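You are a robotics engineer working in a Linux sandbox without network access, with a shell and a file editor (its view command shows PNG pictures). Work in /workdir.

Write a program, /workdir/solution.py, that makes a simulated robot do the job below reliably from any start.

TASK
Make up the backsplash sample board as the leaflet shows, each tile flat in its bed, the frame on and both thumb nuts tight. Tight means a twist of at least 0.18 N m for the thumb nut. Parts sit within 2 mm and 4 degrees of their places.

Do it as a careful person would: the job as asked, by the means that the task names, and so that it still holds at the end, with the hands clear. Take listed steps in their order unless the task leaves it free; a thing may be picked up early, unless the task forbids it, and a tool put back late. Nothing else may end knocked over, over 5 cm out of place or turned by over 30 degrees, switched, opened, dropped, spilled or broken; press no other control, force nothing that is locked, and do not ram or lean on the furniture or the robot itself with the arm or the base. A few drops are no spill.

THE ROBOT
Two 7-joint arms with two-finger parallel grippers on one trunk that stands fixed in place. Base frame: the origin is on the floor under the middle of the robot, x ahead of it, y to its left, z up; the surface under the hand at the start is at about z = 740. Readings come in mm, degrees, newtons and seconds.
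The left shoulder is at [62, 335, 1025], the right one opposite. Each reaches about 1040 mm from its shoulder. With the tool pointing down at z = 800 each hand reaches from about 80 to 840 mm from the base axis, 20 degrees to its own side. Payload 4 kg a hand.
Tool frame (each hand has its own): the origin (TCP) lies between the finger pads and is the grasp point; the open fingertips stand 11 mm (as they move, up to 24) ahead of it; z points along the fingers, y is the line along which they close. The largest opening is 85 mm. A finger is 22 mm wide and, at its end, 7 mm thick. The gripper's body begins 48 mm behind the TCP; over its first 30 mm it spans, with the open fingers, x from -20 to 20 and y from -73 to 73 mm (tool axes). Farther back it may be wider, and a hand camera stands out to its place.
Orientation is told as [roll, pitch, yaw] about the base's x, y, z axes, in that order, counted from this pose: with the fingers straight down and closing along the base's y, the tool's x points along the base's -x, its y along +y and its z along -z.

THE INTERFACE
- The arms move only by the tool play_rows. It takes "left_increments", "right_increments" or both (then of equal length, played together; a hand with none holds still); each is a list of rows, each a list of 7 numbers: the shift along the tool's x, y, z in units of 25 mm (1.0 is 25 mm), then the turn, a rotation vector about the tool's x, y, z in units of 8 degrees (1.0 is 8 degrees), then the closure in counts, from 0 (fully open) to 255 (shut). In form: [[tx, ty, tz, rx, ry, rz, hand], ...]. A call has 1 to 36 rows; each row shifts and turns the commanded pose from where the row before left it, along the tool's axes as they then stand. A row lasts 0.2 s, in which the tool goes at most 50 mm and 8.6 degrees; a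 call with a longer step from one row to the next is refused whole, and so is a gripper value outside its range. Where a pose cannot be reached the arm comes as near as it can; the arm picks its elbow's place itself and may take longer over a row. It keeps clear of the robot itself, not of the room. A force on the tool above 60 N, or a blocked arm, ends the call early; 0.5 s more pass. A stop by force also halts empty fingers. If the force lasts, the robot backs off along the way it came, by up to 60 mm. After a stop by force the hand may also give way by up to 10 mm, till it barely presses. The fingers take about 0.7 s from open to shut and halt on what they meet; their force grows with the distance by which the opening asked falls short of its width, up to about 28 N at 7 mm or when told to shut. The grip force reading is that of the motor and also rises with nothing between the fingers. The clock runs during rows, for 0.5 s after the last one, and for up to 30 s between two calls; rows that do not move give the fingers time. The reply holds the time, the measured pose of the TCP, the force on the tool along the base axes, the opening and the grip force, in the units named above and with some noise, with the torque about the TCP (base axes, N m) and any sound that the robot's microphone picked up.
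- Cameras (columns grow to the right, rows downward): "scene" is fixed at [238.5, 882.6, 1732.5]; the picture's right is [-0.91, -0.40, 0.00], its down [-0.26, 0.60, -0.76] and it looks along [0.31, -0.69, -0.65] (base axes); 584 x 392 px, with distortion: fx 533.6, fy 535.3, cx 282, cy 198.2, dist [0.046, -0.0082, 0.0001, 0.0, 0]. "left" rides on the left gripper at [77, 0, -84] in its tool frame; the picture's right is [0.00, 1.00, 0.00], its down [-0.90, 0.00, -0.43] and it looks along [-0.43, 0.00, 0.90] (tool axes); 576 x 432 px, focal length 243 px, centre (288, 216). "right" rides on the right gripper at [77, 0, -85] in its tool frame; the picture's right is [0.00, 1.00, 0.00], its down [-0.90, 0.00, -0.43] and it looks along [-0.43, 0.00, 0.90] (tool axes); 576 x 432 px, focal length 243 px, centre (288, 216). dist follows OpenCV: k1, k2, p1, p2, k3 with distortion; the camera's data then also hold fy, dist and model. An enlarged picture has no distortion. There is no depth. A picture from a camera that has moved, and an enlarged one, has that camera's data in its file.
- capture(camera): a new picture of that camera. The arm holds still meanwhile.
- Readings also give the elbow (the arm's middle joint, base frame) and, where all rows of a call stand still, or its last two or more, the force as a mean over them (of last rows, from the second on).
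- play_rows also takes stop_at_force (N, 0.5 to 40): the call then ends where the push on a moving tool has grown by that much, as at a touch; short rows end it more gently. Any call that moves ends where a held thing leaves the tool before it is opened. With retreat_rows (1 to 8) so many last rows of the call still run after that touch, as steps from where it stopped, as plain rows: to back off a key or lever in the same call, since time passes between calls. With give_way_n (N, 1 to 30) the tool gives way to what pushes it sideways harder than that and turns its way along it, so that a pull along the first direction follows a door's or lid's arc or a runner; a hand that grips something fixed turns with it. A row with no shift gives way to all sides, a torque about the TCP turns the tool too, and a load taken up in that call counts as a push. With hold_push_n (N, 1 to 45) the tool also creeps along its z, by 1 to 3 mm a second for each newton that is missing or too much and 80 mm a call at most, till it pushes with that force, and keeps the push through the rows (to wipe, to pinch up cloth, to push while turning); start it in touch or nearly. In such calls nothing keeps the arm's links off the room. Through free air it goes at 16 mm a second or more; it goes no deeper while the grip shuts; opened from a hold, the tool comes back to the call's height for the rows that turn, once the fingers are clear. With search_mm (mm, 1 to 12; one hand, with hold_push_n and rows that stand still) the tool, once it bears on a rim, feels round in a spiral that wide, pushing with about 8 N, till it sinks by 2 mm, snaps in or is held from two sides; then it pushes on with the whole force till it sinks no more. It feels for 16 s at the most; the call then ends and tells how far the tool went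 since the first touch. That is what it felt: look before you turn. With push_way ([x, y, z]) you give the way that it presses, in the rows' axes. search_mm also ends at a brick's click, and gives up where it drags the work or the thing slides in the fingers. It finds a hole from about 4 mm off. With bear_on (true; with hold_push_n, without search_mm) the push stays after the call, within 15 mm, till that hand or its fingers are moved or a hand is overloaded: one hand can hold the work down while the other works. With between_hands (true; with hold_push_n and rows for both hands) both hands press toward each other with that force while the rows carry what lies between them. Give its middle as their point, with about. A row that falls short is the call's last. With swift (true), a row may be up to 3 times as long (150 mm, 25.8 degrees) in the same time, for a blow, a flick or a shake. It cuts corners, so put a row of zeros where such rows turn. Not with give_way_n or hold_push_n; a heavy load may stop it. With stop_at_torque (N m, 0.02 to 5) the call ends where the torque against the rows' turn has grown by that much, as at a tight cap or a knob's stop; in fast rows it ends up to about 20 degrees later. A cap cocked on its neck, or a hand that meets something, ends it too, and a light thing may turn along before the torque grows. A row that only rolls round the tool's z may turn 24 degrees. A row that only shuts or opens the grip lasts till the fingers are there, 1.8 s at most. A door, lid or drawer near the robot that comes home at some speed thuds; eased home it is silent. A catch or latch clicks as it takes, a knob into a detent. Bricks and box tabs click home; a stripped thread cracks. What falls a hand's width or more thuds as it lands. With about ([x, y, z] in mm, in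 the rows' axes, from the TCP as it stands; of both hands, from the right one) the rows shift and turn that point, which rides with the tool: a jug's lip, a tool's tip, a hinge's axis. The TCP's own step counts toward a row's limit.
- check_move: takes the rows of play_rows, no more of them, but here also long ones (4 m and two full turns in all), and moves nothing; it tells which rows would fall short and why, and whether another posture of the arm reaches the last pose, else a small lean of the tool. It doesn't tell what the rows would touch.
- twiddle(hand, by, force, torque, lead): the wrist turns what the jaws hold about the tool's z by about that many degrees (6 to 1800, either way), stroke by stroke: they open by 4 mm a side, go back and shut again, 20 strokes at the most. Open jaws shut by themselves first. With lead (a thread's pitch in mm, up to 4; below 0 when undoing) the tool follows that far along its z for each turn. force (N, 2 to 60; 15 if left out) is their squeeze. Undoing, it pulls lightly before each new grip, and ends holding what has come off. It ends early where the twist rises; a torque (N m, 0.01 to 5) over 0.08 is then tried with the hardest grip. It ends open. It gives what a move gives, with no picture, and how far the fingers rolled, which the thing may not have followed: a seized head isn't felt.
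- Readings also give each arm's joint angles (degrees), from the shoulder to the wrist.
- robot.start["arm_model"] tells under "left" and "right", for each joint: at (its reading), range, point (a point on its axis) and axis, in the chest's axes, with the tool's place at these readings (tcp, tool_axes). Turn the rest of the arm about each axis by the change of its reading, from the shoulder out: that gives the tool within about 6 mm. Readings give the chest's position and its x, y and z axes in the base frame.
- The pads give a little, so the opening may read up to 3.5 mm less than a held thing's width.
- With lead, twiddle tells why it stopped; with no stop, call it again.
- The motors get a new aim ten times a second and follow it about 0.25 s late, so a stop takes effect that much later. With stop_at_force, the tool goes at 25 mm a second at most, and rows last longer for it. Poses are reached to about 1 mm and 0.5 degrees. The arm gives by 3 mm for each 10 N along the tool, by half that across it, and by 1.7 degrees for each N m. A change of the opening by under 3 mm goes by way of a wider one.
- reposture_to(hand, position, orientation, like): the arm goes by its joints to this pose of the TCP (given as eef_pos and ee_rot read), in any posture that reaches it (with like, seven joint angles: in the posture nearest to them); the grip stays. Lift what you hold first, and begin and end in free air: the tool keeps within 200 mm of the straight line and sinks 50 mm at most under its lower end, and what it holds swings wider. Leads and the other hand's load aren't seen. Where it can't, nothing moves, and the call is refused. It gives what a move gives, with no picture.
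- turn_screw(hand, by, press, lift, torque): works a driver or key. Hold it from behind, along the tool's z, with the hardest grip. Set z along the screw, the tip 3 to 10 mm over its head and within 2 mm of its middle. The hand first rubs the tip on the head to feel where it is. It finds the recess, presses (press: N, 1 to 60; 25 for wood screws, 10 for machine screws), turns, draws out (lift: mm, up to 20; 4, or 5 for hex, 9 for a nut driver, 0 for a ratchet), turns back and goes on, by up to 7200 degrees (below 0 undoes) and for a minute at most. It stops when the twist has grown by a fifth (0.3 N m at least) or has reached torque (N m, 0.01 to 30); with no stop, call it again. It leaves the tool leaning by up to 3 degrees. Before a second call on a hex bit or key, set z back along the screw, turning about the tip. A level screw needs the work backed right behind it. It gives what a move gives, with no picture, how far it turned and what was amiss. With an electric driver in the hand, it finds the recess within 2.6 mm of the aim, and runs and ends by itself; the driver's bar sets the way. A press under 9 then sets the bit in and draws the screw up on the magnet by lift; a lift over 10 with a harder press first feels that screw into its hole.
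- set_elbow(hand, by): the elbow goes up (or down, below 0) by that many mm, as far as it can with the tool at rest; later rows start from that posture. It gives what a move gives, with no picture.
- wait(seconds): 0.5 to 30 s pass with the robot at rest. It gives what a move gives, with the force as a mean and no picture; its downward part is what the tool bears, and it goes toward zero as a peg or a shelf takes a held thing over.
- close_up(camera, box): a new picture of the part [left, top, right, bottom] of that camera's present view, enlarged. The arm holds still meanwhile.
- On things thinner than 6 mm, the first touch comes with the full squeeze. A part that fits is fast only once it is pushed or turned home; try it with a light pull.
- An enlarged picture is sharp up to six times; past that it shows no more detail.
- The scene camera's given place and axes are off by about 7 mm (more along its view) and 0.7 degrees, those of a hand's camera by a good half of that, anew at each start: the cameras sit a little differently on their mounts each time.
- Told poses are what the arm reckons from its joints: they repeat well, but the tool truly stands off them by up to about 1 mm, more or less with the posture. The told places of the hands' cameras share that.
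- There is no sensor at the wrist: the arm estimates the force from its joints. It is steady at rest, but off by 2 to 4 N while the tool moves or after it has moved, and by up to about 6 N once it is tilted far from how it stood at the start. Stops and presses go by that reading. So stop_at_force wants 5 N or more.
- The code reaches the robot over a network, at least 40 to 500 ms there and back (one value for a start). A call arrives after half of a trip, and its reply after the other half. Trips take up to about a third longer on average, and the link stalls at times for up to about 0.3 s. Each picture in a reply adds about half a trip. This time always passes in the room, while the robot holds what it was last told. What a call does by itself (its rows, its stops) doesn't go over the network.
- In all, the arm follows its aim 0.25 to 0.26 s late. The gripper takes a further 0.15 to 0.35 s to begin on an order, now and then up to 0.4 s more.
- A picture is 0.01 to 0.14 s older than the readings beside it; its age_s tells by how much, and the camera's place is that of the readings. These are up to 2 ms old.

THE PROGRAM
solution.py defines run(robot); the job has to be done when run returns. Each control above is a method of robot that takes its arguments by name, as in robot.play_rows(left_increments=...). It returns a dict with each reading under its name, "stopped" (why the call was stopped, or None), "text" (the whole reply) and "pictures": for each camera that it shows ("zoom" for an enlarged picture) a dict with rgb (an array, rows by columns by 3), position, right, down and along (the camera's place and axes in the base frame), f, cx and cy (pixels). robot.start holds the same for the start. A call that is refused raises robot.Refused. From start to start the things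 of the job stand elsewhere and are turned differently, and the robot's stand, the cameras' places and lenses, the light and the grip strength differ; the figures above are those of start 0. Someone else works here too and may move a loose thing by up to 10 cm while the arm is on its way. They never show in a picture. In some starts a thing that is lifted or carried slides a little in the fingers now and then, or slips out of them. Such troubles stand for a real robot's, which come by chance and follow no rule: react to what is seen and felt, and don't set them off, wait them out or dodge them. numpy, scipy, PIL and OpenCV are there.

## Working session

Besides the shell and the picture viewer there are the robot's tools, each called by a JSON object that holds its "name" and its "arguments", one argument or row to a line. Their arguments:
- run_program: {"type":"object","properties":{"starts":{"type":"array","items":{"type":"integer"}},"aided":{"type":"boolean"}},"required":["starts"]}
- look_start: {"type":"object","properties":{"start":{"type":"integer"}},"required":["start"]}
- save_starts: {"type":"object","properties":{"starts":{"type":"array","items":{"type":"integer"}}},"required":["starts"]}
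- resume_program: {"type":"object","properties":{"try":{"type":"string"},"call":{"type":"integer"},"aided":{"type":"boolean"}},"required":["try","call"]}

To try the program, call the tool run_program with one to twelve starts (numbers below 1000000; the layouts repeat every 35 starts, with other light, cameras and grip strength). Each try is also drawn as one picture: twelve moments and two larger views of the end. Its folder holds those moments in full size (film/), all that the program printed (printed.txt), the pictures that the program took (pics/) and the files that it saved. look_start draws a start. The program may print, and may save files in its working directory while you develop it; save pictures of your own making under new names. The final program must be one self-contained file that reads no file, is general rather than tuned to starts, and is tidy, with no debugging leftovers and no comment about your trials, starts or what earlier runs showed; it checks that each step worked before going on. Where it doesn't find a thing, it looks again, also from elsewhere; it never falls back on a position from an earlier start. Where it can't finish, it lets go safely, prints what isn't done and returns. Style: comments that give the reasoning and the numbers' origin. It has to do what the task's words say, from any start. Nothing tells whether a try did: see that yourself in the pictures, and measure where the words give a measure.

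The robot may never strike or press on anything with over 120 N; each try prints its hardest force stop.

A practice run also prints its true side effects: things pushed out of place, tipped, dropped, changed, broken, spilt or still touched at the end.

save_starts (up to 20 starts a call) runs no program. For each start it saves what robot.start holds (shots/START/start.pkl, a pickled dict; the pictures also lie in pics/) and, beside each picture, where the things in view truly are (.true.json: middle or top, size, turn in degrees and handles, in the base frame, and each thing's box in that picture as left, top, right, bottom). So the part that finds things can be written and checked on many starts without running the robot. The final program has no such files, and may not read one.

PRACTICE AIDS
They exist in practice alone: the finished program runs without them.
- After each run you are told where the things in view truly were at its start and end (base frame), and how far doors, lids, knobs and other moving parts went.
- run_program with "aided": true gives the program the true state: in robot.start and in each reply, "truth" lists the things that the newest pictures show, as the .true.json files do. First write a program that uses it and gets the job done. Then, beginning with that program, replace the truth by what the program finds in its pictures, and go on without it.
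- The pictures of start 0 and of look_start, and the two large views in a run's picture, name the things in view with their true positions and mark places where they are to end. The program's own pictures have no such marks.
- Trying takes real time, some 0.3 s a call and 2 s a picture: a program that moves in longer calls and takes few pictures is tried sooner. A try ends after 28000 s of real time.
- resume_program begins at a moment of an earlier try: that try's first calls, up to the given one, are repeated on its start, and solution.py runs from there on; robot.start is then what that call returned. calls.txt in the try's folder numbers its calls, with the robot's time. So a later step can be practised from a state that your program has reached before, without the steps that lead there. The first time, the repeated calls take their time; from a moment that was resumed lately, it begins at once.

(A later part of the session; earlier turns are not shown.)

```bash
cd /workdir; cat src/e_plan.py src/dev.py
```

```text
# ---------------------------------------------------------------- planning: reach and room

# Shoulder to wrist is 735 mm with the arm straight, and the wrist is up to 135 mm above the shoulder.
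REACH = 705.0        # level distance from the shoulder at which the fingers can still stand upright
TIP_TO_WRIST = 333.0
MOST_LEAN = 50.0     # beyond it the gripper's body would come near the table
WINDOW = 112.0       # the last joint has room to spare at tool yaws within this of 180
FINGER_WIDTH, FINGER_THICK = 22.0, 7.0
SPARE = 5.0          # between each open finger and the part
OVERHANG = 30.0      # the most by which the board may pass the table's edge: every press then still lands over the table
# Plans are compared by their effort, in mm of sliding; picking up and putting down a part counts as much as 100.
HANDLING = 100.0


def in_reach(hand, points, spare=0.0):
    return gap_xy(points, hand.shoulder) <= REACH - spare


def wrist_yaws(yaw):
    """The tool yaws that the wrist allows for a grip along yaw, the more relaxed one first."""
    yaws = [y for y in (yaw % 180, yaw % 180 + 180) if abs(y - 180) <= WINDOW]
    return sorted(yaws, key=lambda y: abs(y - 180))


def grips_on(kind):
    """Where a part may be gripped, in its own axes; the fingers close along y."""
    if kind == "frame":
        return [flat([x, y, 0], 0) for x in (0, 25, -25) for y in (BAR_Y, -BAR_Y)]
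    return [flat([0, 0, 0], yaw) for yaw in (range(0, 180, 30) if kind == "nut" else [0])]


def jaws(part, grip):
    """The footprint of the open fingers round a part."""
    return Thing("jaws", part.pose @ grip, (FINGER_WIDTH + 2, part.width + 2 * (SPARE + FINGER_THICK)))


def crowded(part, other, shifts, spare=0.0):
    """Whether the shifted part would lie too near the other for being put down and picked up again."""
    fingers = jaws(part, grips_on(part.kind)[0])
    return (part.gap(other, shifts) < 9 + spare) | (fingers.gap(other, shifts) < 6 + spare)


def level_shifts(most, step):
    ticks = np.arange(-most, most + 1, step)
    return np.array([[x, y, 0.0] for x in ticks for y in ticks])


def swept(thing, shift):
    """The footprints that a thing passes through."""
    shares = np.linspace(0, 1, 2 + int(np.linalg.norm(shift) / 15))
    return [Thing(thing.kind, thing.pose.shifted(share * shift)) for share in shares]


def pressing_pose(hand, part):
    """Shut fingertips that bear on a part with their near edge, leaning out as far as the arm's length asks."""
    spots = [[0, BAR_Y, 0], [0, -BAR_Y, 0], [108, 0, 0], [-108, 0, 0]] if part.kind == "frame" else [[0, 0, 0]]
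    point = min(part.pose(spots), key=lambda spot: gap_xy(spot, hand.shoulder)) + UP * part.height
    out = at_height(point - hand.shoulder, 0)
    lean = np.degrees(np.arcsin(np.clip((np.linalg.norm(out) - REACH + 5) / TIP_TO_WRIST, 0, 1)))
    axes = tool_axes(azimuth(out) + 180, np.cross(unit(out), UP) * np.clip(lean, 8, MOST_LEAN))
    return Pose(point - axes @ [-FINGER_WIDTH / 2, 0, tip_reach(0)], axes)


class Layout:
    """What lies where, and where things can go. Plans name the loose parts that are in their way."""

    def __init__(self, hands):
        self.hands = hands
        self.board = None
        self.parts = []
        self.cramped = []  # places beside which the fingers did not get down to the table
        self.top = np.zeros(CELLS, bool)
        self.room = None

    def known_ground(self):
        """Where parts may be: anywhere at first, later within 100 mm of the table top seen so far."""
        return True if self.room is None else self.room > -100

    def add_table(self, top):
        self.top |= top
        inside, outside = (cv2.distanceTransform(m.astype(np.uint8), cv2.DIST_L2, 5) for m in (self.top, ~self.top))
        self.room = CELL * (inside - outside)

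    def edge_room(self, thing, shifts):
        """How far the shifted thing stays from the table's edge and from the fixed things on it."""
        return self.room[cell_of(thing.outline() + np.asarray(shifts)[..., None, :])].min(-1)

    def around(self, thing):
        """The others that lie on the table."""
        return [other for other in [self.board] + self.parts if other is not thing and other.on_table]

    def reaching(self, point):
        """The hands that reach a point, the nearer one first; if neither does, the nearer one."""
        hands = sorted(self.hands, key=lambda hand: gap_xy(point, hand.shoulder))
        return [hand for hand in hands if in_reach(hand, point)] or hands[:1]

    def grip_free(self, part, grip, hand, shifts=(0, 0, 0), spare=0.0):
        fingers = jaws(part, grip)
        # The straight arm has some 10 mm more to give, which will do for a part that has dropped on others.
        free = in_reach(hand, fingers.pose.p + shifts, 3 * spare if part.on_table else 3 * spare - 10)
        for other in self.around(part) if part.on_table else []:
            # The board is taller than the fingers' slim ends.
            free = free & (fingers.gap(other, shifts) > spare + (4 if other is self.board else 0))
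        for place in self.cramped:
            free = free & (gap_xy(fingers.pose.p + shifts, place) > 5 + 2 * spare)
        return free

    def free_grips(self, part, hand):
        return [grip for grip in grips_on(part.kind) if self.grip_free(part, grip, hand)]

    def able(self, part):
        """The hands that can grip a part as it lies."""
        return [hand for hand in self.reaching(part.pose.p) if self.free_grips(part, hand)]

    def in_way(self, thing, shifts):
        """For each of the others, whether it lies in the way of each straight slide."""
        ways = np.linspace(0.1, 1, 10)[:, None, None] * shifts
        return {other: thing.gap(other, ways).min(0) < min(8, thing.gap(other) - 1) for other in self.around(thing)}

    def cheapest(self, effort, blocked, what):
        """The index of the best choice, and the parts in its way; those that cannot be gripped are more work."""
        for other, mask in blocked.items():
            work = {"board": np.inf, "frame": 10}.get(other.kind) or (1 if self.able(other) else 2.5)
            effort = effort + np.where(mask, work * HANDLING, 0)
        if not np.isfinite(effort).any():
            raise Trouble(f"there is no room {what}")
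        best = int(effort.argmin())
        return best, [other for other, mask in blocked.items() if mask[best]]

    def plan_slide(self, part, takers, keep_clear):
        """A hand and a shift that draw the part out of the way and to where it can be gripped, at best by a taker."""
        def can_take(hands):
            free = [[self.grip_free(part, grip, hand, shifts, 4) for grip in grips_on(part.kind)] for hand in hands]
            return np.any(np.all(np.array(free)[:, :2], 1) if part.kind == "frame" else np.any(free, 1), 0)

        def beyond(places):
            return np.maximum(np.min([gap_xy(places, hand.shoulder) for hand in self.hands], 0) - REACH, 0)

        shifts = level_shifts(320, 10)
        shifts = shifts[(self.edge_room(part, shifts) > (0 if part.kind == "frame" else 8)) & shifts.any(1)]
        # A slide that ends where the part cannot be gripped is good for clearing the way or for coming nearer.
        left = beyond(part.pose.p + shifts)
        partway = np.where(bool(keep_clear) | (left < beyond(part.pose.p) - 15), 4 * HANDLING + 4 * left, np.inf)
        effort = np.linalg.norm(shifts, axis=1) + np.select([can_take(takers), can_take(self.hands)], [0, HANDLING], partway)
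        for share in (0.25, 0.5, 0.75):
            effort[self.edge_room(part, share * shifts) < -10] += 2 * HANDLING
        for zone in keep_clear:
            effort[part.gap(zone, shifts) < 16] = np.inf
        efforts = []
        for hand in self.hands:
            tool = pressing_pose(hand, part)
            wrist = tool.p - (TIP_TO_WRIST - tip_reach(0)) * tool.R[:, 2]
            efforts.append(np.where(in_reach(hand, wrist, -10) & in_reach(hand, wrist + shifts, -5), effort + 3 * tool.tilt, np.inf))
        best, blockers = self.cheapest(np.min(efforts, 0), self.in_way(part, shifts), f"to slide the {part.kind}")
        return self.hands[np.argmin(efforts, 0)[best]], shifts[best], blockers

    def spots(self, kind, hands, spare=0.0):
        """Where on the table all these hands reach a part: for each of six turns, the part and its places."""
        places = level_shifts(700, 10)
        places = places[np.all([in_reach(hand, places, 8 + spare) for hand in hands], 0) & (places[:, 0] > CORNER[0])]
        trials = [Thing(kind, flat(UP * TABLE, self.board.pose.yaw + turn)) for turn in range(0, 180, 30)]
        return [(trial, places[self.edge_room(trial, places) > 3]) for trial in trials]

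    def plan_place(self, part, hands, takers, keep_clear):
        """A pose on the table at which all these hands can grip the part, and at best one of the takers too."""
        poses, efforts, blocked = [], [], {other: [] for other in self.around(part)}
        for trial, places in self.spots(part.kind, hands):
            effort = 0.1 * (gap_xy(places, part.pose.p) + abs(wrap(trial.pose.yaw - part.pose.yaw, 180)))
            effort += HANDLING / 3 * ~np.any([in_reach(taker, places, 8) for taker in takers], 0)
            for zone in keep_clear:
                effort[crowded(trial, zone, places, 6)] = np.inf
            for place in self.cramped:
                effort[gap_xy(places, place) < 20] = np.inf
            for other, masks in blocked.items():
                masks.append(crowded(trial, other, places))
                effort += 0.2 * HANDLING * crowded(trial, other, places, 8)
            poses += [trial.pose.shifted(place) for place in places]
            efforts.append(effort)
        blocked = {other: np.concatenate(masks) for other, masks in blocked.items()}
        best, blockers = self.cheapest(np.concatenate(efforts), blocked, f"to put the {part.kind} down")
        return poses[best], blockers

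    def board_effort(self, steps, shifts, spare):
        """What these steps take in hand-overs with the board so shifted; infinite if one of them cannot be done."""
        def reached(hands, points):
            return np.any([in_reach(hand, p + shifts, spare) for p in self.board.pose(points) for hand in hands], 0)

        effort = np.zeros(len(shifts))
        for step in steps:
            owners = [self.reaching(part.pose.p) for part in self.parts if part.kind == step[0]]
            if step == FRAME_STEP:
                for hands in owners:
                    effort[~reached(hands[:1], [grip.p for grip in grips_on("frame")[:2]])] = np.inf
                continue
            effort[~reached(self.hands, [home_of(step).p])] = np.inf
            effort += HANDLING * np.any([~reached(hands, [home_of(step).p]) for hands in owners], 0)
        # A hand-over needs a spot that both hands reach, which the board may cover.
        asking = np.flatnonzero(np.isfinite(effort) & (effort > 0))
        largest = max((step[0] for step in steps if step != FRAME_STEP), key=lambda kind: SIZES[kind][0], default="nut")
        covered = [crowded(trial, self.board, places[:, None] - shifts[asking], spare / 2).all(0)
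                   for trial, places in self.spots(largest, self.hands, spare / 2)]
        effort[asking[np.all(covered, 0)]] = np.inf
        return effort

    def plan_board(self, steps):
        """The best shift of the board for these steps, or None if they can be done as it lies."""
        if np.isfinite(self.board_effort(steps, np.zeros((1, 3)), 0)[0]):
            return None, []
        shifts = level_shifts(320, 8)
        # The map stops some 5 mm short of the table's real edge.
        over = -5 - self.edge_room(self.board, shifts)
        shifts, over = shifts[over < OVERHANG], np.maximum(over[over < OVERHANG], 0)
        effort = 2 * np.linalg.norm(shifts, axis=1) + 8 * over + 0.7 * self.board_effort(steps, shifts, 12)
        best, blockers = self.cheapest(effort, self.in_way(self.board, shifts), "to bring the board within reach")
        return shifts[best], blockers


# ======== development only: logging wrappers
import pickle, time, traceback, functools
LOG = open('log.txt', 'w')
np.set_printoptions(suppress=True, linewidth=220)
DEV = dict(t=0, call=0, n=0, job=None, truth=None, ctx=[], views=[])
def log(*a): print(f"[{DEV['call']} {DEV['t']:.0f}s]" + ' ' * len(DEV['ctx']), *a, file=LOG, flush=True)
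def P(p): return f'{np.round(p.p,1).tolist()} y{p.yaw:.1f} t{p.tilt:.1f}'
def show(x):
    if isinstance(x, Hand): return x.name
    if isinstance(x, Thing): return f'{x.kind}@{np.round(x.pose.p).astype(int).tolist()}/{x.pose.yaw:.0f}'
    if isinstance(x, Pose): return P(x)
    if isinstance(x, View): return f'v{x.n}'
    if isinstance(x, Block): return 'b'
    if isinstance(x, np.ndarray): return str(np.round(x, 1).tolist())
    if isinstance(x, (list, tuple)): return '[' + ','.join(show(v) for v in x[:4]) + ('..' if len(x) > 4 else '') + ']'
    if isinstance(x, float): return f'{x:.2f}'
    return str(x)
class Spy:
    def __init__(s, r): s.r = r; s.Refused = r.Refused; s.start = r.start
    def __getattr__(s, k):
        def f(**kw):
            out = getattr(s.r, k)(**kw); DEV['call'] += 1; DEV['t'] = out.get('time', DEV['t'])
            if 'truth' in out and k in ('capture', 'close_up'): DEV['truth'] = out['truth']
            extra = [l for l in out['text'].split('\n') if not l.startswith(('left_', 'right_', 'chest', 'time', 'stopped in', 'left joints', 'right joints'))] if k in ('play_rows', 'twiddle') else []
            if k == 'twiddle' or extra or (out.get('stopped') and 'changed by as much' not in out['stopped']):
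                h = DEV['job'].working; n = h.name if h else 'left'
                log('!', k, out[n + '_eef_pos'], out[n + '_opening'], (out.get('stopped') or '')[:150], ' | '.join(extra)[:250])
            return out
        return f
def trace(cls, name, after=None):
    f = getattr(cls, name)
    def g(*a, **k):
        if after is None: log('>', name, *[show(x) for x in a[1:]])
        DEV['ctx'].append(name)
        try: r = f(*a, **k)
        except Trouble as t:
            if not hasattr(t, 'said'): t.said = 1; log('TROUBLE', t)
            raise
        finally: DEV['ctx'].pop()
        if after: after(r, *a)
        return r
    setattr(cls, name, g)
for n in 'survey pick transfer slide pull_board lay_tile check_tile put_frame check_frame put_nut check_nut screw let_go'.split(): trace(Job, n)
trace(Job, 'survey', lambda r, j: log('found', show(j.board), *[show(p) for p in j.layout.parts]))
trace(Job, 'calibrate', lambda r, j, h: log('mount', h.name, np.round(MOUNT.offset_to(h.mount), 2), P(j.board.pose)))
trace(Job, 'press', lambda r, j, h, *a: log('press', round(r - 764, 2)))
trace(Job, 'pick', lambda r, j, h, p, *a: log('picked ground', round(p.pose.p[2] - 740, 2), 'o', h.opening, 'held', np.round(h.held.p, 2), 'j', h.reading[h.name + '_joint angles']))
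trace(Hand, "settle", lambda r, h, goal, *a: a and a[0] < .3 and log("settled", np.round(goal.offset_to(h.pose), 2)))
trace(Job, "seek", lambda r, j, lost, *a: log("seek", show(lost), "->", r and P(r.pose), [(t["centre"], t["yaw"], t["tilt"]) for t in DEV["truth"] or [] if gap_xy(t["centre"], lost.pose.p) < 90 and t["size"][0] == lost.size[0]]))
trace(Hand, 'feel', lambda r, h, lowest, *a: DEV['ctx'][-1] in ('put_frame', 'put_nut', 'slide', 'pull_board', 'transfer') and log('feel', r, round(h.pose.p[2] - lowest, 1)))
_look = Hand.look
def look(h, *a):
    v = _look(h, *a); v.n = DEV['n']; DEV['n'] += 1; j = DEV['job']; T = lambda p: p and (p.p, p.R)
    d = dict(tag='/'.join(DEV['ctx']), hand=h.name, rgb=v.rgb, f=v.f, centre=v.centre, tool=T(v.tool), camera=T(v.camera), opening=v.opening, truth=DEV['truth'],
             board=T(j.board and j.board.pose), done=list(j.done), load=h.load and h.load.kind, held=T(h.held), gripped=T(h.gripped), call=DEV['call'])
    d['rgb'] = cv2.imencode('.png', d['rgb'])[1]
    pickle.dump(d, open('views.pk', 'ab'))
    return v
Hand.look = look
_locate = locate
def locate(views, pose, shape, spread, blocks=(), held=False):
    f = _locate(views, pose, shape, spread, blocks, held)
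    name = [k for k, s in SHAPES.items() if s.halves is shape.halves] or ['board']
    if not {'calibrate', 'seek', 'lean', 'measure_load'} & set(DEV['ctx']):
        log('fit', name[0], 'H' if held else '', show(views), spread[0], np.round(pose.offset_to(f.pose), 2), f's{f.support:.2f} n{f.count}')
    return f
def note_truth(r, j, step):
    if DEV['truth']:
        h = j.home(step).p; t = min([t for t in DEV['truth'] if 'board' not in t['name'] and ('frame' in t['name']) == (step[0] == 'frame')], key=lambda t: gap_xy(t['centre'], h))
        log('TRUTH', step, t['foot_top_z'], t['tilt'], np.round(np.array(t['centre'][:2]) - h[:2], 1))
for n in ('check_tile', 'check_frame', 'check_nut'): trace(Job, n, note_truth)
trace(Job, 'measure_load', lambda r, j, h, v: log('load', show(v), h.load.kind, np.round(h.gripped.offset_to(h.held), 2), f's{r.support:.2f} n{r.count}'))
import random
INJECT = 0
_carry, _follow = Job.carry, Hand.follow
def carry(j, h, place):
    DEV['inject'] = random.random() < INJECT and 'let_go' not in DEV['ctx']; DEV['carrying'] = 1
    try: _carry(j, h, place)
    finally: DEV['inject'] = False
def follow(h, poses):
    if DEV.get('inject') and len(poses) > 8:
        DEV['inject'] = False; k = random.randrange(1, len(poses) - 3); way = [h.aim] + poses[:k + 3][-36:]
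        rows = [np.r_[q[:3] / 25, q[3:] / 8].tolist() + [255] for q in (a.offset_to(b) for a, b in zip(way, way[1:]))]
        for r in rows[-4:]: r[6] = counts(h.opening + 6)
        h.reading = h.robot.play_rows(**{h.name + '_increments': rows}); h.aim = way[-1]; h.grip(255)
        log('INJECT drop', h.load.kind, P(h.pose @ h.held)); raise Trouble('injected drop')
    _follow(h, poses)
Job.carry, Hand.follow = carry, follow
def run(robot):
    DEV['job'] = job = Job(Spy(robot)); t0 = time.process_time()
    try: job.run()
    except Exception: log(traceback.format_exc()); print('CRASH', traceback.format_exc()[-400:])
    log('END cpu', round(time.process_time() - t0))
_lean = locate_leaning
def locate_leaning(views, thing, reach):
    DEV['ctx'].append('lean'); f = _lean(views, thing, reach); DEV['ctx'].pop()
    log('lean', show(views), show(thing), P(f.pose), f's{f.support:.2f} n{f.count}'); return f
```

```bash
cd /workdir; sed -n 1,380p src/f_job.py
```

```text
# ---------------------------------------------------------------- the job

TRAVEL = TABLE + 110  # TCP height at which the empty fingers clear the rack at the table's end (73 mm)
HEADROOM = 10.0       # between a carried part and what it passes over
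# How far the fingertips reach down a part's side: to just above the table, for a nut to well above the frame.
GRIP_DEPTHS = {"frame": 7.5, "nut": 9.5}
TILE_GRIP_DEPTH = 8.5
# How a part may lie in the fingers, as shifts and turns about the grip, each with the spread round it:
# as it was gripped, and slid downwards.
IN_HAND = {"frame": [((0, 0, -0.5, 0, 0, 0), (1.5, 1.2, 2.5, 2.5, 1, 0.7)), ((0, 0, -4, 0, 0, 0), (2, 1.2, 3, 4, 3, 1))],
           "nut": [((0, 0, -0.5, 0, 0, 0), (2, 1, 2, 1, 2, 0)), ((0, 0, -4, 0, 0, 0), (4, 1, 4, 2, 10, 0))],
           "tile": [((0, 0, -0.8, 0, 0, 0), (1.5, 1.2, 2.2, 1, 1.5, 0.8)), ((0, 0, -4, 0, 0, 0), (4, 1.2, 5, 2, 8, 1))]}
SHUT = 255
TIGHT = 0.3                # N m: the 0.18 asked for, and a margin for the arm's rough estimate
PITCH = 1.0                # of the M6 studs
MOST_TROUBLES, MOST_ACTIONS = 24, 140


def name_of(step):
    return f"{step[0]} at ({step[1]:g}, {step[2]:g})" if step != FRAME_STEP else "frame"


def spiral(middle, width, rocking):
    """Level tool poses that circle out to this width and return, rocking by so many degrees."""
    return [Pose(middle.p + heading(36 * k) * min(0.15 * k, width), rot_z(rocking * np.sin(0.9 * k)) @ middle.R)
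            for k in range(26)] + [middle]


class Job:
    def __init__(self, robot):
        self.robot = robot
        self.left, self.right = self.hands = [Hand(robot, "left"), Hand(robot, "right")]
        self.failures = (Trouble, robot.Refused)
        self.layout = Layout(self.hands)
        self.working = None    # the hand that is over the table; the other one is parked
        self.surveys = 0
        self.doubts = []
        self.astray = []       # parts that have dropped or were not laid well, at their last known poses
        self.done = []
        self.set_down = None   # the part that is at its place but not yet checked
        self.rechecks = []     # steps whose part was found almost home after a mishap
        self.tight = False     # whether the nut in work has taken the full twist

    @property
    def board(self):
        return self.layout.board

    def home(self, step):
        return self.board.pose @ home_of(step)

    @property
    def ahead(self):
        return [step for step in STEPS if step not in self.done]

    def takers(self, kind):
        """The hands that reach the place where the next part of this kind is to go."""
        return self.layout.reaching(self.home(next(step for step in self.ahead if step[0] == kind)).p)

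    # ------------------------------------------------------------ getting about

    def rise(self, hand):
        if hand.aim.p[2] < TRAVEL:
            hand.go(hand.aim.at(TRAVEL), step=25)

    def park(self, hand):
        """Out to the hand's own side, in a posture that leaves the wrist its whole window."""
        self.rise(hand)
        rest = Pose([480, hand.side * 520, 1000], tool_axes(180))
        if hand is self.working:
            hand.go(Pose(rest.p, tool_axes(np.clip(yaw_and_lean(hand.aim.R)[0], 120, 240))))
            self.working = None
        hand.unwind(rest)

    def travel(self, hand, goal, opening=None):
        """Up, across and down."""
        if self.working not in (hand, None):
            self.park(self.working)
        self.working = hand
        self.rise(hand)
        if opening is not None:
            hand.closure = min(SHUT, counts(opening))
        hand.go(*([goal.at(TRAVEL)] if goal.p[2] < TRAVEL else []), goal)

    def over(self, hand, point, z, yaw, back=0.0):
        """An upright pose over a point, drawn in towards the shoulder as far as the reach at that height asks."""
        out = at_height(point - hand.shoulder, 0)
        return Pose(at_height(point - unit(out) * (back + max(0.0, np.linalg.norm(out) - 650)), z), tool_axes(yaw))

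    # ------------------------------------------------------------ looking

    def sweep(self):
        """Five overlapping pictures of the table; from one survey to the next they are taken from other places."""
        aside = (0, -70, 50)[self.surveys % 3]
        rounds = [(self.left, (-40, 240, 520)), (self.right, (-340, -650))]
        views = []
        for hand, places in sorted(rounds, key=lambda pair: pair[0] is not self.working):
            for y in np.add(places, aside):
                # At yaw 90 the camera is 77 mm to the right of the fingers; the lean turns it to the table's middle.
                self.travel(hand, Pose([675, y + 77, 1090], tool_axes(90, [0, -18, 0])), opening=85)
                views.append((hand, hand.look([[x, y + dy, TABLE] for x in (440, 1010) for dy in (-110, 300)])))
        return views

    def seek(self, lost, others):
        """Look closely, from two sides, for a part that has dropped."""
        hand = self.layout.reaching(lost.pose.p)[0]
        views = []
        for yaw in np.array([180, 250 if self.surveys % 2 else 110]):
            # The camera comes to stand nearly over the spot.
            self.travel(hand, self.over(hand, lost.pose.p + 50 * heading(yaw), TABLE + 190, yaw), opening=85)
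            views.append(hand.look(Thing("near", lost.pose.at(TABLE), lost.size + 160).outline()))
        return find_dropped(views, lost, others, self.doubts)

    def survey(self):
        """Find the board and the loose parts afresh."""
        layout = self.layout
        if not self.surveys:
            for hand in self.hands:
                self.park(hand)
        known, kinds = [], [step[0] for step in self.ahead]
        for lost in self.astray:
            others = [part for part in layout.parts if part not in self.astray] + known
            found = lost.kind in kinds and self.seek(lost, others + [Thing(step[0], self.home(step)) for step in self.done])
            if found:
                lost.pose = found.pose
                known.append(lost)
                kinds.remove(lost.kind)
        self.astray = [lost for lost in self.astray if not (lost in known and lost.on_table)]
        taken = self.sweep()
        self.surveys += 1
        views = [view for _, view in taken]
        # Nobody turns the board round, so once it is known only nearby yaws are tried.
        yaws = np.arange(-42, 43, 3) + self.board.pose.yaw if self.board else range(0, 360, 3)
        shape = board_shape(self.done)
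        score, pose = Plan(views, TABLE + shape.points[shape.on_top, 2].mean()).candidates(shape, yaws, 1)[0]
        if score < 0.5:
            raise Trouble("the board is not in sight")
        layout.board = Thing("board", pose.at(TABLE))
        for hand in self.hands:
            if hand.mount is MOUNT:
                self.calibrate(hand)
        for hand, view in taken:
            view.camera = view.tool @ hand.mount
        layout.parts, top = find_parts(views, self.board, kinds, known, layout.known_ground(), self.doubts)
        layout.add_table(top)

    def calibrate(self, hand):
        """The camera sits some millimetres off its given place; views of the ribs at three turns tell where."""
        views = []
        for yaw, back, height in ((90, 0, 170), (180, 0, 170), (270, 60, 210)):
            self.travel(hand, self.over(hand, self.board.pose.p, TABLE + height, yaw, back))
            views.append(hand.look())
        hand.mount, self.board.pose = fit_mount(views, self.board.pose)

    def measure_board(self, hand, views, spread, loose=()):
        """Fit the board's pose. While ribs show, height and tilt are left free, to take up the camera's last error."""
        blocks = list(loose)
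        for part in self.layout.parts:
            blocks += [] if part.on_table else part_blocks(part.kind, part.pose, 2)
        if hand.load:
            blocks += part_blocks(hand.load.kind, hand.pose @ hand.held, 1)
        step = self.ahead[0]
        spreads = (spread, spread, 0 if step == FRAME_STEP else 2, 0.3, 0.3, spread / 2)
        fit = locate(views, self.board.pose.at(TABLE - 0.3), board_shape(self.done), spreads, blocks)
        if fit.support < 0.45 or fit.count < 15:
            raise Trouble("the board is not where it was")
        if self.done and step in BEDS:
            # Laid tiles may lie anywhere within their play, so the ribs have the last word.
            fit = refine(views, fit.pose, board_shape(self.done, True), (0.25, 0.25, 0.4, 0.1, 0.1, 0.15), blocks)
        place = fit.pose @ home_of(step)
        self.board.pose = flat(place.p, place.yaw) @ home_of(step).inverse()

    def measure_load(self, hand, view):
        """Fit the part's pose in the fingers: as it was gripped, unless the edges clearly show that it has moved."""
        kind = hand.load.kind
        grip = Pose(hand.gripped.inverse()([0, 0, tip_reach(hand.opening) - 3]))
        shape = SHAPES[kind].about(grip.p)
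        fits = [locate([view], (view.tool @ hand.gripped @ grip).nudged(np.array(move, float)), shape, spread, held=True)
                for move, spread in IN_HAND.get(kind, IN_HAND["tile"])]
        fit = max(fits, key=lambda fit: fit.merit * (1.15 if fit is fits[0] else 1.0))
        if fit.support < 0.4:
            raise Trouble(f"the {kind} cannot be made out in the fingers")
        hand.held = view.tool.inverse() @ fit.pose @ grip.inverse()
        return fit

    def examine(self, hand, part):
        """A close look at a loose part from where the hand is: at first as lying flat on the table, then as leaning."""
        view = hand.look(np.r_[part.outline(15), part.outline(15, part.height)])
        turn = {"nut": 0, "frame": 4}.get(part.kind, 9)
        fit = locate([view], flat(at_height(part.pose.p, TABLE), part.pose.yaw), SHAPES[part.kind], (10, 10, 2, 0.4, 0.4, turn))
        pose = flat(at_height(fit.pose.p, TABLE), fit.pose.yaw)
        if fit.support < 0.75 or not part.on_table:
            leaning = locate_leaning([view], part, 8)
            if leaning.merit > 1.2 * fit.merit and not Thing(part.kind, leaning.pose).on_table:
                fit, pose = leaning, leaning.pose
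        if fit.support < 0.55:
            self.doubts.append(Thing(part.kind, part.pose))
            raise Trouble(f"the {part.kind} is not where it was seen")
        part.pose = pose

    # ------------------------------------------------------------ handling one part

    def close_on(self, hand, kind, width):
        hand.grip(SHUT)
        self.check_grip(hand, kind, width)

    @staticmethod
    def check_grip(hand, kind, width):
        # The pads give by up to 3.5 mm.
        if not width - 5 < hand.opening < width + 3:
            raise Trouble(f"the {kind} is not in the fingers")

    def pick(self, hand, part, grip, yaw=None):
        """Grip a part, square to its face; yaw tells which way round the wrist is to be."""
        def tool():
            place = part.pose @ grip
            return Pose(place.p, place.turned(180 * (abs(wrap(place.yaw - yaw)) > 90)).R @ TOOL_DOWN)

        yaw = yaw or wrist_yaws((part.pose @ grip).yaw)[0]
        above = Pose(tool().p + UP * (110 if part.kind == "frame" else 65), tool_axes(yaw))
        self.travel(hand, above, opening=part.width + 2 * SPARE)
        self.examine(hand, part)
        if part.kind == "nut":
            # A nut is round, so its axes are taken to be those of the grip.
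            part.pose, grip = part.pose @ grip, Pose([0, 0, 0])
        goal, tip, normal = tool(), tip_reach(hand.opening), part.pose.R[:, 2]
        depth = GRIP_DEPTHS.get(part.kind, TILE_GRIP_DEPTH)
        final = goal.shifted(normal * (part.height - depth + tip_reach(part.width)))
        hand.go(final.shifted(15 * normal), step=20)
        hand.settle(final.shifted(15 * normal), 0.5)
        if part.on_table:
            # The fingertips feel for the table, so that the grip gets its true depth.
            clear = hand.feel(TABLE + tip - 7, expected=TABLE + tip + 2.5) and hand.tips < TABLE + 3
            part.pose = part.pose.at(hand.tips if clear else TABLE)
            final = final.raised(part.pose.p[2] - TABLE)
        else:
            # What the part has dropped on may stop the fingers early; a grip 3 mm deep is the least that holds.
            hand.feel(final.p[2], along=normal)
            short = (hand.pose.p - final.p) @ normal
            clear, final = short < depth - 3, final.shifted((short + 0.3) * normal)
        if not clear:
            self.layout.cramped.append(goal.p)
            raise Trouble(f"the fingers did not come down beside the {part.kind}")
        hand.play([hand.aim.shifted(normal * ((final.p - hand.aim.p) @ normal))])
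        hand.settle(final, 0.4, 2)
        self.close_on(hand, part.kind, part.width)
        hand.load = part
        hand.gripped = hand.held = final.at(hand.pose.p[2]).inverse() @ part.pose
        self.layout.parts.remove(part)
        self.astray = [lost for lost in self.astray if lost.kind != part.kind or gap_xy(lost.pose.p, part.pose.p) > 100]

    def tool_for(self, hand, place):
        """The tool pose that puts the load at place, either way round, with the least turn that the arm allows."""
        def cost(tool):
            yaw = yaw_and_lean(tool.R)[0]
            return (abs(yaw - yaw_and_lean(hand.aim.R)[0]) + 50 * max(0.0, abs(yaw - 180) - WINDOW)
                    + 50 * max(0.0, gap_xy(tool.p, hand.shoulder) - REACH))

        if hand.load.kind == "nut":
            place = flat(place.p, (hand.aim @ hand.held).yaw)
        return min((place.turned(turn) @ hand.held.inverse() for turn in (0, 180)), key=cost)

    def ground_under(self, load):
        """The height of what lies under a carried part or close to it; on the table that may be a nut."""
        deck = home_of(STEPS[-1]).p[2] if FRAME_STEP in self.done else BEARER
        obstacles = [(self.board, TABLE + deck)] + [(part, part.top) for part in self.layout.parts]
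        for step in STEPS[-2:]:
            obstacles.append((Thing("stud", self.home(step), SIZES["nut"] if step in self.done else (6, 6)), TABLE + STUD + 2))
        reach = Thing("reach", load.pose, load.size + [0, 2 * FINGER_THICK])
        return max([TABLE + HEIGHTS["nut"]] + [top for thing, top in obstacles if reach.gap(thing) < 10])

    def route(self, hand, stops):
        """The rows that lead through these tool poses, each no higher than what the load passes asks."""
        kind = hand.load.kind
        way = stops[:1] + [pose for a, b in zip(stops, stops[1:])
                           for pose in hand.waypoints(a, b, 20, 5 if kind == "frame" else 7, ease=False)]
        loads = [Thing(kind, pose @ hand.held) for pose in way]
        lifts = [self.ground_under(load) + HEADROOM - load.outline()[:, 2].min() for load in loads]
        # Heights are reached a row early and left a row late, at 8 mm a row.
        rows, heights = np.arange(len(way)), np.array([pose.p[2] for pose in way]) + lifts
        return [pose.at((heights - 8 * np.maximum(np.abs(rows - row) - 1, 0)).max()) for row, pose in enumerate(way)]

    def carry(self, hand, goal):
        """Bring the tool over goal by a low way, round the studs if it can: a load that slips has a short fall."""
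        kind, start = hand.load.kind, hand.aim
        if kind == "frame":
            # The frame swings wide as it turns, so it first comes away from the leaflet.
            ways = [self.route(hand, [start, start.shifted([min(0.0, goal.p[0] - start.p[0]), 0, 0]), goal])]
        else:
            ways = [self.route(hand, [start, goal])]
            straight, aside = hand.waypoints(start, goal, 5, ease=False), np.cross(unit(goal.p - start.p), UP)
            bends = [straight[len(straight) * share // 4].shifted(aside * by) for share in (1, 2, 3) for by in (-80, -40, 40, 80)]
            ways += [self.route(hand, [start, bend, goal]) for bend in bends
                     if in_reach(hand, bend.p) and self.layout.room[cell_of(bend.p)] > 25]
        way = min(ways, key=lambda way: sum((pose @ hand.held).p[2] - TABLE for pose in way))
        hand.go(way[0].at(max(way[0].p[2], start.p[2] + 5)), step=10)
        self.check_grip(hand, kind, hand.load.width)
        # The first and the last step are taken in halves, to spare the grip.
        halves = [a.nudged(a.offset_to(b) / 2) for a, b in ((hand.aim, way[1]), way[-2:])]
        hand.follow(halves[:1] + way[1:-1] + halves[1:] + way[-1:])
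        self.check_grip(hand, kind, hand.load.width)

    def release(self, hand):
        hand.grip(max(0, counts(hand.opening + 2 * SPARE)))
        hand.load = None
        hand.go(hand.aim.raised(45), step=15)

    def lower(self, hand, place):
        """Carry the load to place and set it down by feel; tells whether it got all the way down."""
        goal = self.tool_for(hand, place)
        self.carry(hand, goal)
        hand.feel(goal.p[2] - 5, expected=goal.p[2] + 3, step=3)
        self.check_grip(hand, hand.load.kind, hand.load.width)
        # A part that has slid in the fingers meets the table early, but by less than a tile's thickness.
        return hand.pose.p[2] < goal.p[2] + 8

    def transfer(self, hand, part, place):
        """Carry a part to another place on the table."""
        self.pick(hand, part, self.layout.free_grips(part, hand)[0])
        if not self.lower(hand, place):
            raise Trouble(f"something lies where the {part.kind} was to go")
        lying = hand.pose @ hand.held
        part.pose = flat(at_height(lying.p, TABLE), lying.yaw)
        self.release(hand)
        self.layout.parts.append(part)

    def slide(self, hand, part, shift):
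        """Draw a part over the table, under the shut fingertips."""
        goal = part.pose.p + shift
        back = [0, 0, -100 if part.kind == "frame" else -60, 0, 0, 0]
        self.travel(hand, pressing_pose(hand, part).nudged(back), opening=85)
        self.examine(hand, part)
        tool, shift = pressing_pose(hand, part), at_height(goal - part.pose.p, 0)
        hand.grip(SHUT)
        hand.go(tool.raised(10), step=15)
        if not hand.feel(tool.p[2] - 10, expected=tool.p[2] + 3):
            raise Trouble(f"the fingers did not meet the {part.kind}")
        # The outstretched arm yields 1 mm to 1.5 N, so this presses with some 9 N; rubber grips better than the table.
        start = hand.aim.at(hand.pose.p[2] - 6)
        hand.follow([start] + hand.waypoints(start, start.shifted(shift), 6))
        hand.go(tool.shifted(shift).raised(15), step=15)
        hand.closure = 0
        hand.go(tool.shifted(shift).nudged(back), step=15)
        part.pose = part.pose.shifted(shift)
        self.examine(hand, part)

    # ------------------------------------------------------------ making room and bringing things within reach

    def hand_over(self, part, hands):
        """The first hand puts a part where the others reach it too."""
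        place, blockers = self.layout.plan_place(part, hands, hands, [])
        if blockers:
            return self.clear_away(blockers, [Thing(part.kind, place, part.size + 10)])
        self.transfer(hands[0], part, place)

    def drag(self, part, keep_clear, depth=0):
        """Slide a part that lies too far or too cramped to be gripped."""
        takers = self.layout.reaching(part.pose.p) if part.kind == "frame" else self.takers(part.kind)
        try:
            hand, shift, blockers = self.layout.plan_slide(part, takers, keep_clear)
        except Trouble:
            self.doubts.append(part)
            raise
        if blockers:
            return self.clear_away(blockers, keep_clear + swept(part, shift), depth + 1)
        self.slide(hand, part, shift)

    def clear_away(self, blockers, keep_clear, depth=0):
        """Take one of the parts that lie in the way out of it, which may first need room made for it."""
        if depth > 4:
            raise Trouble("the parts are in each other's way")
        options = []
        for part in (part for part in blockers if part.kind != "frame"):
            for hand in self.layout.able(part):
                with suppress(Trouble):
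                    takers = self.takers(part.kind)
                    place, others = self.layout.plan_place(part, [hand], takers, keep_clear)
                    options.append((len(others), hand not in takers, hand, part, place, others))
        if not options:
```

```bash
cd /workdir; sed -n 380,740p src/f_job.py
```

```text
        if not options:
            return self.drag(blockers[0], keep_clear, depth)
        _, _, hand, part, place, others = min(options, key=lambda option: option[:2])
        if others:
            return self.clear_away(others, keep_clear + [Thing(part.kind, place, part.size + 10)], depth + 1)
        self.transfer(hand, part, place)

    def pull_board(self, shift):
        """Slide the board by the frame if that is on, by a bearer while the beds are empty, or else by a stud."""
        if FRAME_STEP in self.done:
            grips, width, tips, most = grips_on("frame"), BAR_WIDTH, BEARER + 1.5, 120
        elif self.done:
            # The board swivels about a stud, so it goes only a short way before the next look.
            grips, width, tips, most = [flat([x, 0, 0], 90) for x in (STUD_X, -STUD_X)], 6, BEARER + 2, 30
        else:
            grips, width, tips, most = [flat([x, y, 0], 90) for x in (STUD_X, -STUD_X) for y in (0, 35, -35)], 26, RIB + 0.8, 80
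        shift = shift * min(1.0, most / np.linalg.norm(shift))

        def cost(choice):
            """A pull in line with the middle, and from ahead of it, turns the board least."""
            hand, grip = choice
            point, lever = self.board.pose(grip.p), self.board.pose.R @ grip.p
            return (abs(np.cross(lever, unit(shift))[2]) - 0.3 * lever @ unit(shift)
                    + 1000 * (not in_reach(hand, point)) + 1000 * (not in_reach(hand, point + shift)))

        hand, grip = min(((hand, grip) for hand in self.hands for grip in grips), key=cost)
        if cost((hand, grip)) > 500:
            raise Trouble("the board cannot be reached")

        def tool():
            place = self.board.pose @ grip
            return Pose(at_height(place.p, TABLE + tips + tip_reach(width)), tool_axes(wrist_yaws(place.yaw)[0]))

        self.travel(hand, tool().at(TRAVEL), opening=width + 2 * SPARE + 2)
        self.measure_board(hand, [hand.look()], 10)
        goal = tool()
        hand.go(goal.raised(12), step=15)
        if hand.feel(goal.p[2]):
            hand.go(hand.aim.raised(0.8))
        self.close_on(hand, "board", width)
        stopped = hand.play(hand.waypoints(hand.aim, hand.aim.shifted(shift), 5))
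        hand.aim = hand.pose
        self.release(hand)
        if stopped:
            raise Trouble(f"the {hand.name} arm {stopped}")
        self.survey()

    # ------------------------------------------------------------ the leaflet's steps

    def hover(self, hand, step, height):
        """Hold the load at this height over its place and look at both. Returns the tool pose that puts it home.

        Load and board are measured with the same camera, so that errors of the arm and the camera cancel.
        """
        kind, goal = hand.load.kind, self.tool_for(hand, self.home(step))
        # The load is looked at while it is still out of line, so that its edges cannot be mistaken for the board's.
        if kind == "frame":
            self.carry(hand, goal.nudged([-30, 0, 0, 0, 0, 0]))
        else:
            self.carry(hand, Pose(goal.p, rot_z(np.copysign(20, 180 - yaw_and_lean(goal.R)[0])) @ goal.R))
        load = Thing(kind, hand.pose @ hand.held)
        self.measure_load(hand, hand.look(np.r_[load.outline(10, -8), load.outline(10, load.height)]))
        for _ in range(3):
            hand.go(self.tool_for(hand, self.home(step).raised(height)), step=10)
            bed = Thing(kind, self.home(step))
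            self.measure_board(hand, [hand.look()] + ([hand.look(bed.outline(20))] if step in BEDS else []), 8)
            # If much is left to correct, the correction is checked by another look.
            if np.abs(hand.aim.offset_to(self.tool_for(hand, self.home(step).raised(height)))).max() < 3:
                break
        self.check_grip(hand, kind, load.width)
        return self.tool_for(hand, self.home(step))

    def leave(self, hand, step):
        """From here on the load is no longer carried, but waits at its place to be checked."""
        self.set_down, hand.load = hand.load, None
        self.set_down.pose = self.home(step)

    def lay_tile(self, hand, step):
        goal = self.hover(hand, step, THICK + 7)
        # The joints are too narrow for a finger: the tips stay just above the neighbours and the tile drops home.
        tips = min(goal([x, 0, tip_reach(hand.opening)])[2] for x in (-FINGER_WIDTH / 2, FINGER_WIDTH / 2))
        goal = goal.raised(max(0.0, self.home(step).p[2] + THICK + 0.5 - tips))
        hand.go(goal, step=3)
        hand.settle(goal, 0.15, 10)
        self.leave(hand, step)
        self.release(hand)

    def press(self, hand, point, yaw, above=10):
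        """Touch a point with the shut fingertips; returns the height at which they bear."""
        tool = Pose(point + UP * tip_reach(0), tool_axes(yaw))
        hand.closure = SHUT
        hand.go(tool.at(max(hand.aim.p[2], tool.p[2] + above)), tool.raised(above), step=15)
        hand.feel(tool.p[2] - 7, expected=tool.p[2] + 1.5)
        return hand.tips

    def rub(self, hand, tile, home, width):
        """Draw the tile under the fingertips to its bed, then round in a spiral, so that it drops in."""
        middle = hand.aim.shifted(at_height(home.p - tile.p, 0))
        middle = Pose(middle.p, rot_z(wrap(home.yaw - tile.yaw, 180)) @ middle.R)
        rows = hand.waypoints(hand.aim, middle, 1.5, 2, ease=False) + spiral(middle, width, 1.5)
        hand.play(rows[:36], hold_push_n=7)
        hand.aim = hand.pose

    def check_tile(self, step):
        """Look at the tile and press on both its ends; if it rides on a rib or a neighbour, rub it in."""
        kind, shape, lying = step[0], SHAPES[step[0]], self.set_down.pose
        hands = self.layout.reaching(self.home(step).p)
        hand = self.working if self.working in hands else hands[0]
        yaw = min(wrist_yaws(self.board.pose.yaw), key=lambda yaw: abs(yaw - yaw_and_lean(hand.aim.R)[0]))
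        for attempt in range(5):
            stand = Pose(self.home(step).p + UP * 80, tool_axes(yaw))
            if hand is self.working and gap_xy(hand.aim.p, stand.p) < 50:
                hand.go(hand.aim.raised(15), step=15)
                hand.closure = counts(60)
                hand.go(stand, step=25)
            else:
                self.travel(hand, stand, opening=60)
            views = [hand.look(), hand.look(Thing(kind, self.home(step)).outline(16, THICK))]
            self.measure_board(hand, views, 6, part_blocks(kind, lying, 2))
            home = self.home(step)
            seated = locate(views[1:], home, shape, (0.8, 0.8, 0.5, 0.3, 0.3, 0.8))
            free = max((locate(views[1:], start, shape, (6, 6, 5, 12, 7, 7)) for start in (home.raised(2), lying)),
                       key=lambda fit: fit.merit)
            if seated.support > 0.6 and seated.count > 0.85 * free.count:
                ends = home([[x * (SIZES[kind][0] - FINGER_WIDTH - 4) / 2, 0, THICK] for x in (1, -1)])
                rises = [self.press(hand, end, yaw) - (TABLE + FLOOR + THICK) for end in ends]
                # Seated tiles read within 0.8 mm. On a rib, at least one of these points stands 2.5 mm high.
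                if np.abs(rises).max() < 1.5:
                    return hand.go(hand.aim.raised(40), step=20)
                if min(rises) < -3:
                    raise Trouble(f"the {kind} does not fill its bed")
            if free.support < 0.55:
                raise Trouble(f"the {kind} is not at its bed")
            self.set_down.pose = lying = free.pose
            if self.press(hand, lying([0, 0, THICK]), yaw + wrap(lying.yaw - yaw, 180)) < TABLE + FLOOR + THICK - 3:
                raise Trouble(f"the {kind}'s bed is empty")
            # The arm lags 1 to 2 mm behind its aim against the friction, so the spiral is wider than the play.
            self.rub(hand, lying, home, 2.5 + 0.4 * attempt)
        raise Trouble(f"the {kind} does not go down in its bed")

    def frame_grip(self, frame, hand):
        """A grip and tool yaw with which the hand can both pick up the frame and put it on."""
        for grip in self.layout.free_grips(frame, hand):
            for yaw in wrist_yaws(frame.pose.yaw):
                for turn in (0, 180):
                    place = self.home(FRAME_STEP) @ flat([0, 0, 0], turn)
                    if in_reach(hand, place(grip.p)) and abs(wrap(yaw + place.yaw - frame.pose.yaw - 180)) <= WINDOW:
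                        return grip, yaw
        return None

    def on_studs(self, frame):
        """Whether both holes of a frame at this pose are past the studs' pointed ends."""
        holes = np.abs((self.board.pose.inverse() @ frame)([[STUD_X, 0, 0], [-STUD_X, 0, 0]]))
        return holes[:, 2].max() < STUD - 5 and gap_xy(holes, [STUD_X, 0, 0]).max() < 6

    def put_frame(self, hand, step):
        tips = STUD - BEARER
        goal = self.hover(hand, step, tips + 8)
        hand.go(goal.raised(tips + 2), step=4)
        hand.settle(goal.raised(tips + 2), 0.2, 6)
        # With the frame resting lightly on the studs' pointed ends, a small spiral lets each hole find its stud.
        low = hand.aim.raised(-6)
        hand.follow(hand.waypoints(hand.aim, low, 2, ease=False) + spiral(low, 2.5, 0.8))
        hand.feel(goal.p[2] - 2)
        self.check_grip(hand, "frame", BAR_WIDTH)
        self.leave(hand, step)
        self.release(hand)

    def check_frame(self, step):
        """See that the frame lies on its bearers, and press it down where it has caught on a stud."""
        frame, home = self.set_down, self.home(step)
        for _ in range(4):
            hand = self.working or self.layout.reaching(home.p)[0]
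            self.travel(hand, self.over(hand, home.p, TABLE + 170, 180), opening=85)
            views = [hand.look()]
            fit = max((locate(views, start, SHAPES["frame"], (4, 4, 5, 3, 2, 2)) for start in (home.raised(2), frame.pose)),
                      key=lambda fit: fit.merit)
            if fit.support < 0.65 or not self.on_studs(fit.pose):
                raise Trouble("the frame is not on the studs")
            frame.pose = fit.pose
            spots = fit.pose([[x, y, frame.height] for x in (-100, 0, 100) for y in (BAR_Y, -BAR_Y)])
            rises = spots[:, 2] - home.p[2] - frame.height
            if rises.max() < 2.5:
                return
            reached = [any(in_reach(hand, spot) for hand in self.hands) for spot in spots]
            spot = spots[np.where(reached, rises, -np.inf).argmax()]
            hand = self.layout.reaching(spot)[0]
            self.travel(hand, Pose(at_height(spot, TRAVEL), tool_axes(180)), opening=0)
            self.press(hand, spot, 180)
            hand.feel(TABLE + BEARER + frame.height + tip_reach(0) - 3)
        raise Trouble("the frame does not go down on its bearers")

    def put_nut(self, hand, step):
        self.tight = False
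        tip = STUD - home_of(step).p[2]
        for _ in range(3):
            goal = self.hover(hand, step, tip + 7).raised(tip)
            hand.go(goal.raised(2), step=4)
            hand.settle(goal.raised(2), 0.25, 6)
            hand.feel(goal.p[2] - 12, step=1)
            # On the stud's pointed end the nut sinks some 4 mm before the thread stops it.
            if hand.pose.p[2] > goal.p[2] - 2:
                hand.play([hand.aim] * 3, hold_push_n=8, search_mm=3)
                hand.aim = hand.pose
            self.check_grip(hand, "nut", hand.load.width)
            if hand.pose.p[2] < goal.p[2] - 2:
                self.leave(hand, step)
                return self.screw(hand)
        raise Trouble("the nut does not go on the stud")

    def screw(self, hand):
        """Run the nut in the jaws down: some 7 turns, of which a call makes up to 3."""
        for _ in range(6):
            hand.reading = self.robot.twiddle(hand=hand.name, by=1800, force=15, torque=TIGHT, lead=PITCH)
            stopped = hand.reading["stopped"]
            if stopped:
                self.tight = "rose to the torque" in stopped
                break
        hand.aim, hand.closure = hand.pose, counts(40)
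        hand.go(hand.aim.raised(45), step=12)

    def check_nut(self, step):
        """A nut is done when it has taken the twist and is seen to lie on the frame; a cocked one stops higher."""
        hand = self.layout.reaching(self.home(step).p)[0]
        hand = self.working if self.working in self.layout.reaching(self.home(step).p) else hand
        for _ in range(3):
            self.travel(hand, Pose(self.home(step).p + UP * 70, tool_axes(180)), opening=40)
            nut = Thing("nut", self.home(step))
            views = [hand.look(), hand.look(np.r_[nut.outline(12), nut.outline(12, 26)])]
            self.measure_board(hand, views[:1], 8, part_blocks("nut", self.home(step).raised(5), 6))
            fit = locate(views[1:], self.home(step).raised(4), SHAPES["nut"], (1, 1, 8, 4, 4, 0))
            if fit.support < 0.5:
                raise Trouble("the nut is not on the stud")
            rise = fit.pose.p[2] - self.home(step).p[2]
            if self.tight and rise < 2:
                return
            goal = Pose(self.home(step).p + UP * (max(rise, 0) + nut.height - GRIP_DEPTHS["nut"] + tip_reach(26)), tool_axes(180))
            hand.go(goal.raised(12), step=15)
            hand.settle(goal.raised(12))
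            hand.feel(goal.p[2])
            if self.tight:
                hand.reading = self.robot.twiddle(hand=hand.name, by=-360, force=25, lead=-PITCH)
            self.screw(hand)
        raise Trouble("the nut does not run down")

    # ------------------------------------------------------------ the loop

    def advance(self, step):
        """Do the one thing that the step needs next."""
        kind, layout = step[0], self.layout
        put, check = {"frame": (self.put_frame, self.check_frame),
                      "nut": (self.put_nut, self.check_nut)}.get(kind, (self.lay_tile, self.check_tile))
        if self.set_down:
            check(step)
            self.done.append(step)
            self.astray = [lost for lost in self.astray if lost is not self.set_down]
            kinds = [ahead[0] for ahead in self.ahead]
            layout.parts = [part for part in layout.parts if part is not self.set_down and part.kind in kinds]
            self.set_down = None
            return
        strays = [part for part in layout.parts if not part.on_table and part.kind != kind]
        if strays:
            return self.clear_away(strays, [])
        # The studs need not be within reach until the frame is on and the table has emptied.
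        shift, blockers = layout.plan_board([ahead for ahead in self.ahead if (ahead[0] == "nut") == (kind == "nut")])
        if blockers:
            return self.clear_away(blockers, swept(self.board, shift))
        if shift is not None:
            return self.pull_board(shift)
        parts = [part for part in layout.parts if part.kind == kind]
        if not parts:
            raise Trouble(f"no {kind} is in sight")
        if kind == "frame":
            part, hand = parts[0], self.layout.reaching(parts[0].pose.p)[0]
            grip = self.frame_grip(part, hand)
            if not grip:
                return self.drag(part, [])
        else:
            takers = self.layout.reaching(self.home(step).p)
            # Of like parts, one that has dropped on the board comes first, then the one that is easiest to get.
            part = min(parts, key=lambda part: (part.on_table, not self.layout.able(part), not set(self.layout.able(part)) & set(takers),
                                                gap_xy(part.pose.p, self.board.pose.p)))
            able = self.layout.able(part)
            if not able:
                return self.drag(part, [])
            if not set(able) & set(takers):
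                return self.hand_over(part, able + takers)
            hand = next(hand for hand in takers if hand in able)
            grip = (min(layout.free_grips(part, hand), key=lambda grip: abs(wrap((part.pose @ grip).yaw, 180))),)
        self.pick(hand, part, *grip)
        put(hand, step)

    def let_go(self):
        """Put what is held back where it came from, or note where it fell, and lift the hand off the work."""
        hand = self.working
        if hand is None:
            return
        hand.aim, part = hand.pose, hand.load
        if part:
            with suppress(*self.failures):
                self.check_grip(hand, part.kind, part.width)
                try:
                    self.lower(hand, part.pose)
                except self.failures:
                    self.check_grip(hand, part.kind, part.width)
                    hand.feel(TABLE + tip_reach(hand.opening))
            part.pose = hand.pose @ hand.held
            self.astray.append(part)
        self.release(hand)

    def recover(self):
        """Let go and look again. A part that has fallen almost home is checked there, and not picked up again."""
        if self.set_down and self.set_down not in self.astray:
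            self.astray.append(self.set_down)
        self.set_down = None
        self.let_go()
        self.survey()
        step = self.ahead[0]
        for part in self.layout.parts:
            if part.kind == step[0] and self.rechecks.count(step) < 2 and self.almost_home(part, step):
                self.rechecks.append(step)
                self.set_down = part

    def almost_home(self, part, step):
        if step == FRAME_STEP:
            return self.on_studs(part.pose)
        x, y, _ = np.abs(self.home(step).inverse()(part.pose.p))
        if part.kind == "nut":
            return max(x, y) < 3
        # A tile that lies along its bed with its middle in it can be drawn home.
        return x < 0.4 * part.size[0] and y < 7 and abs(wrap(part.pose.yaw - self.board.pose.yaw, 180)) < 10

    def run(self):
        troubles, unsure = 0, True
        for _ in range(MOST_ACTIONS):
            if not self.ahead or troubles >= MOST_TROUBLES:
                break
            try:
                if unsure:
                    self.recover()
                    unsure = False
                self.advance(self.ahead[0])
            except self.failures as trouble:
                print(f"Working on the {name_of(self.ahead[0])}: {trouble}. Looking again.")
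                troubles, unsure = troubles + 1, True
        with suppress(*self.failures):
            self.let_go()
        with suppress(*self.failures):
            self.park(self.working or self.left)
        if self.ahead:
            print("Not done: " + "; ".join(name_of(step) for step in self.ahead))
        else:
            print("The board is made up: ten tiles, the frame, both nuts tight.")


def run(robot):
    Job(robot).run()
```

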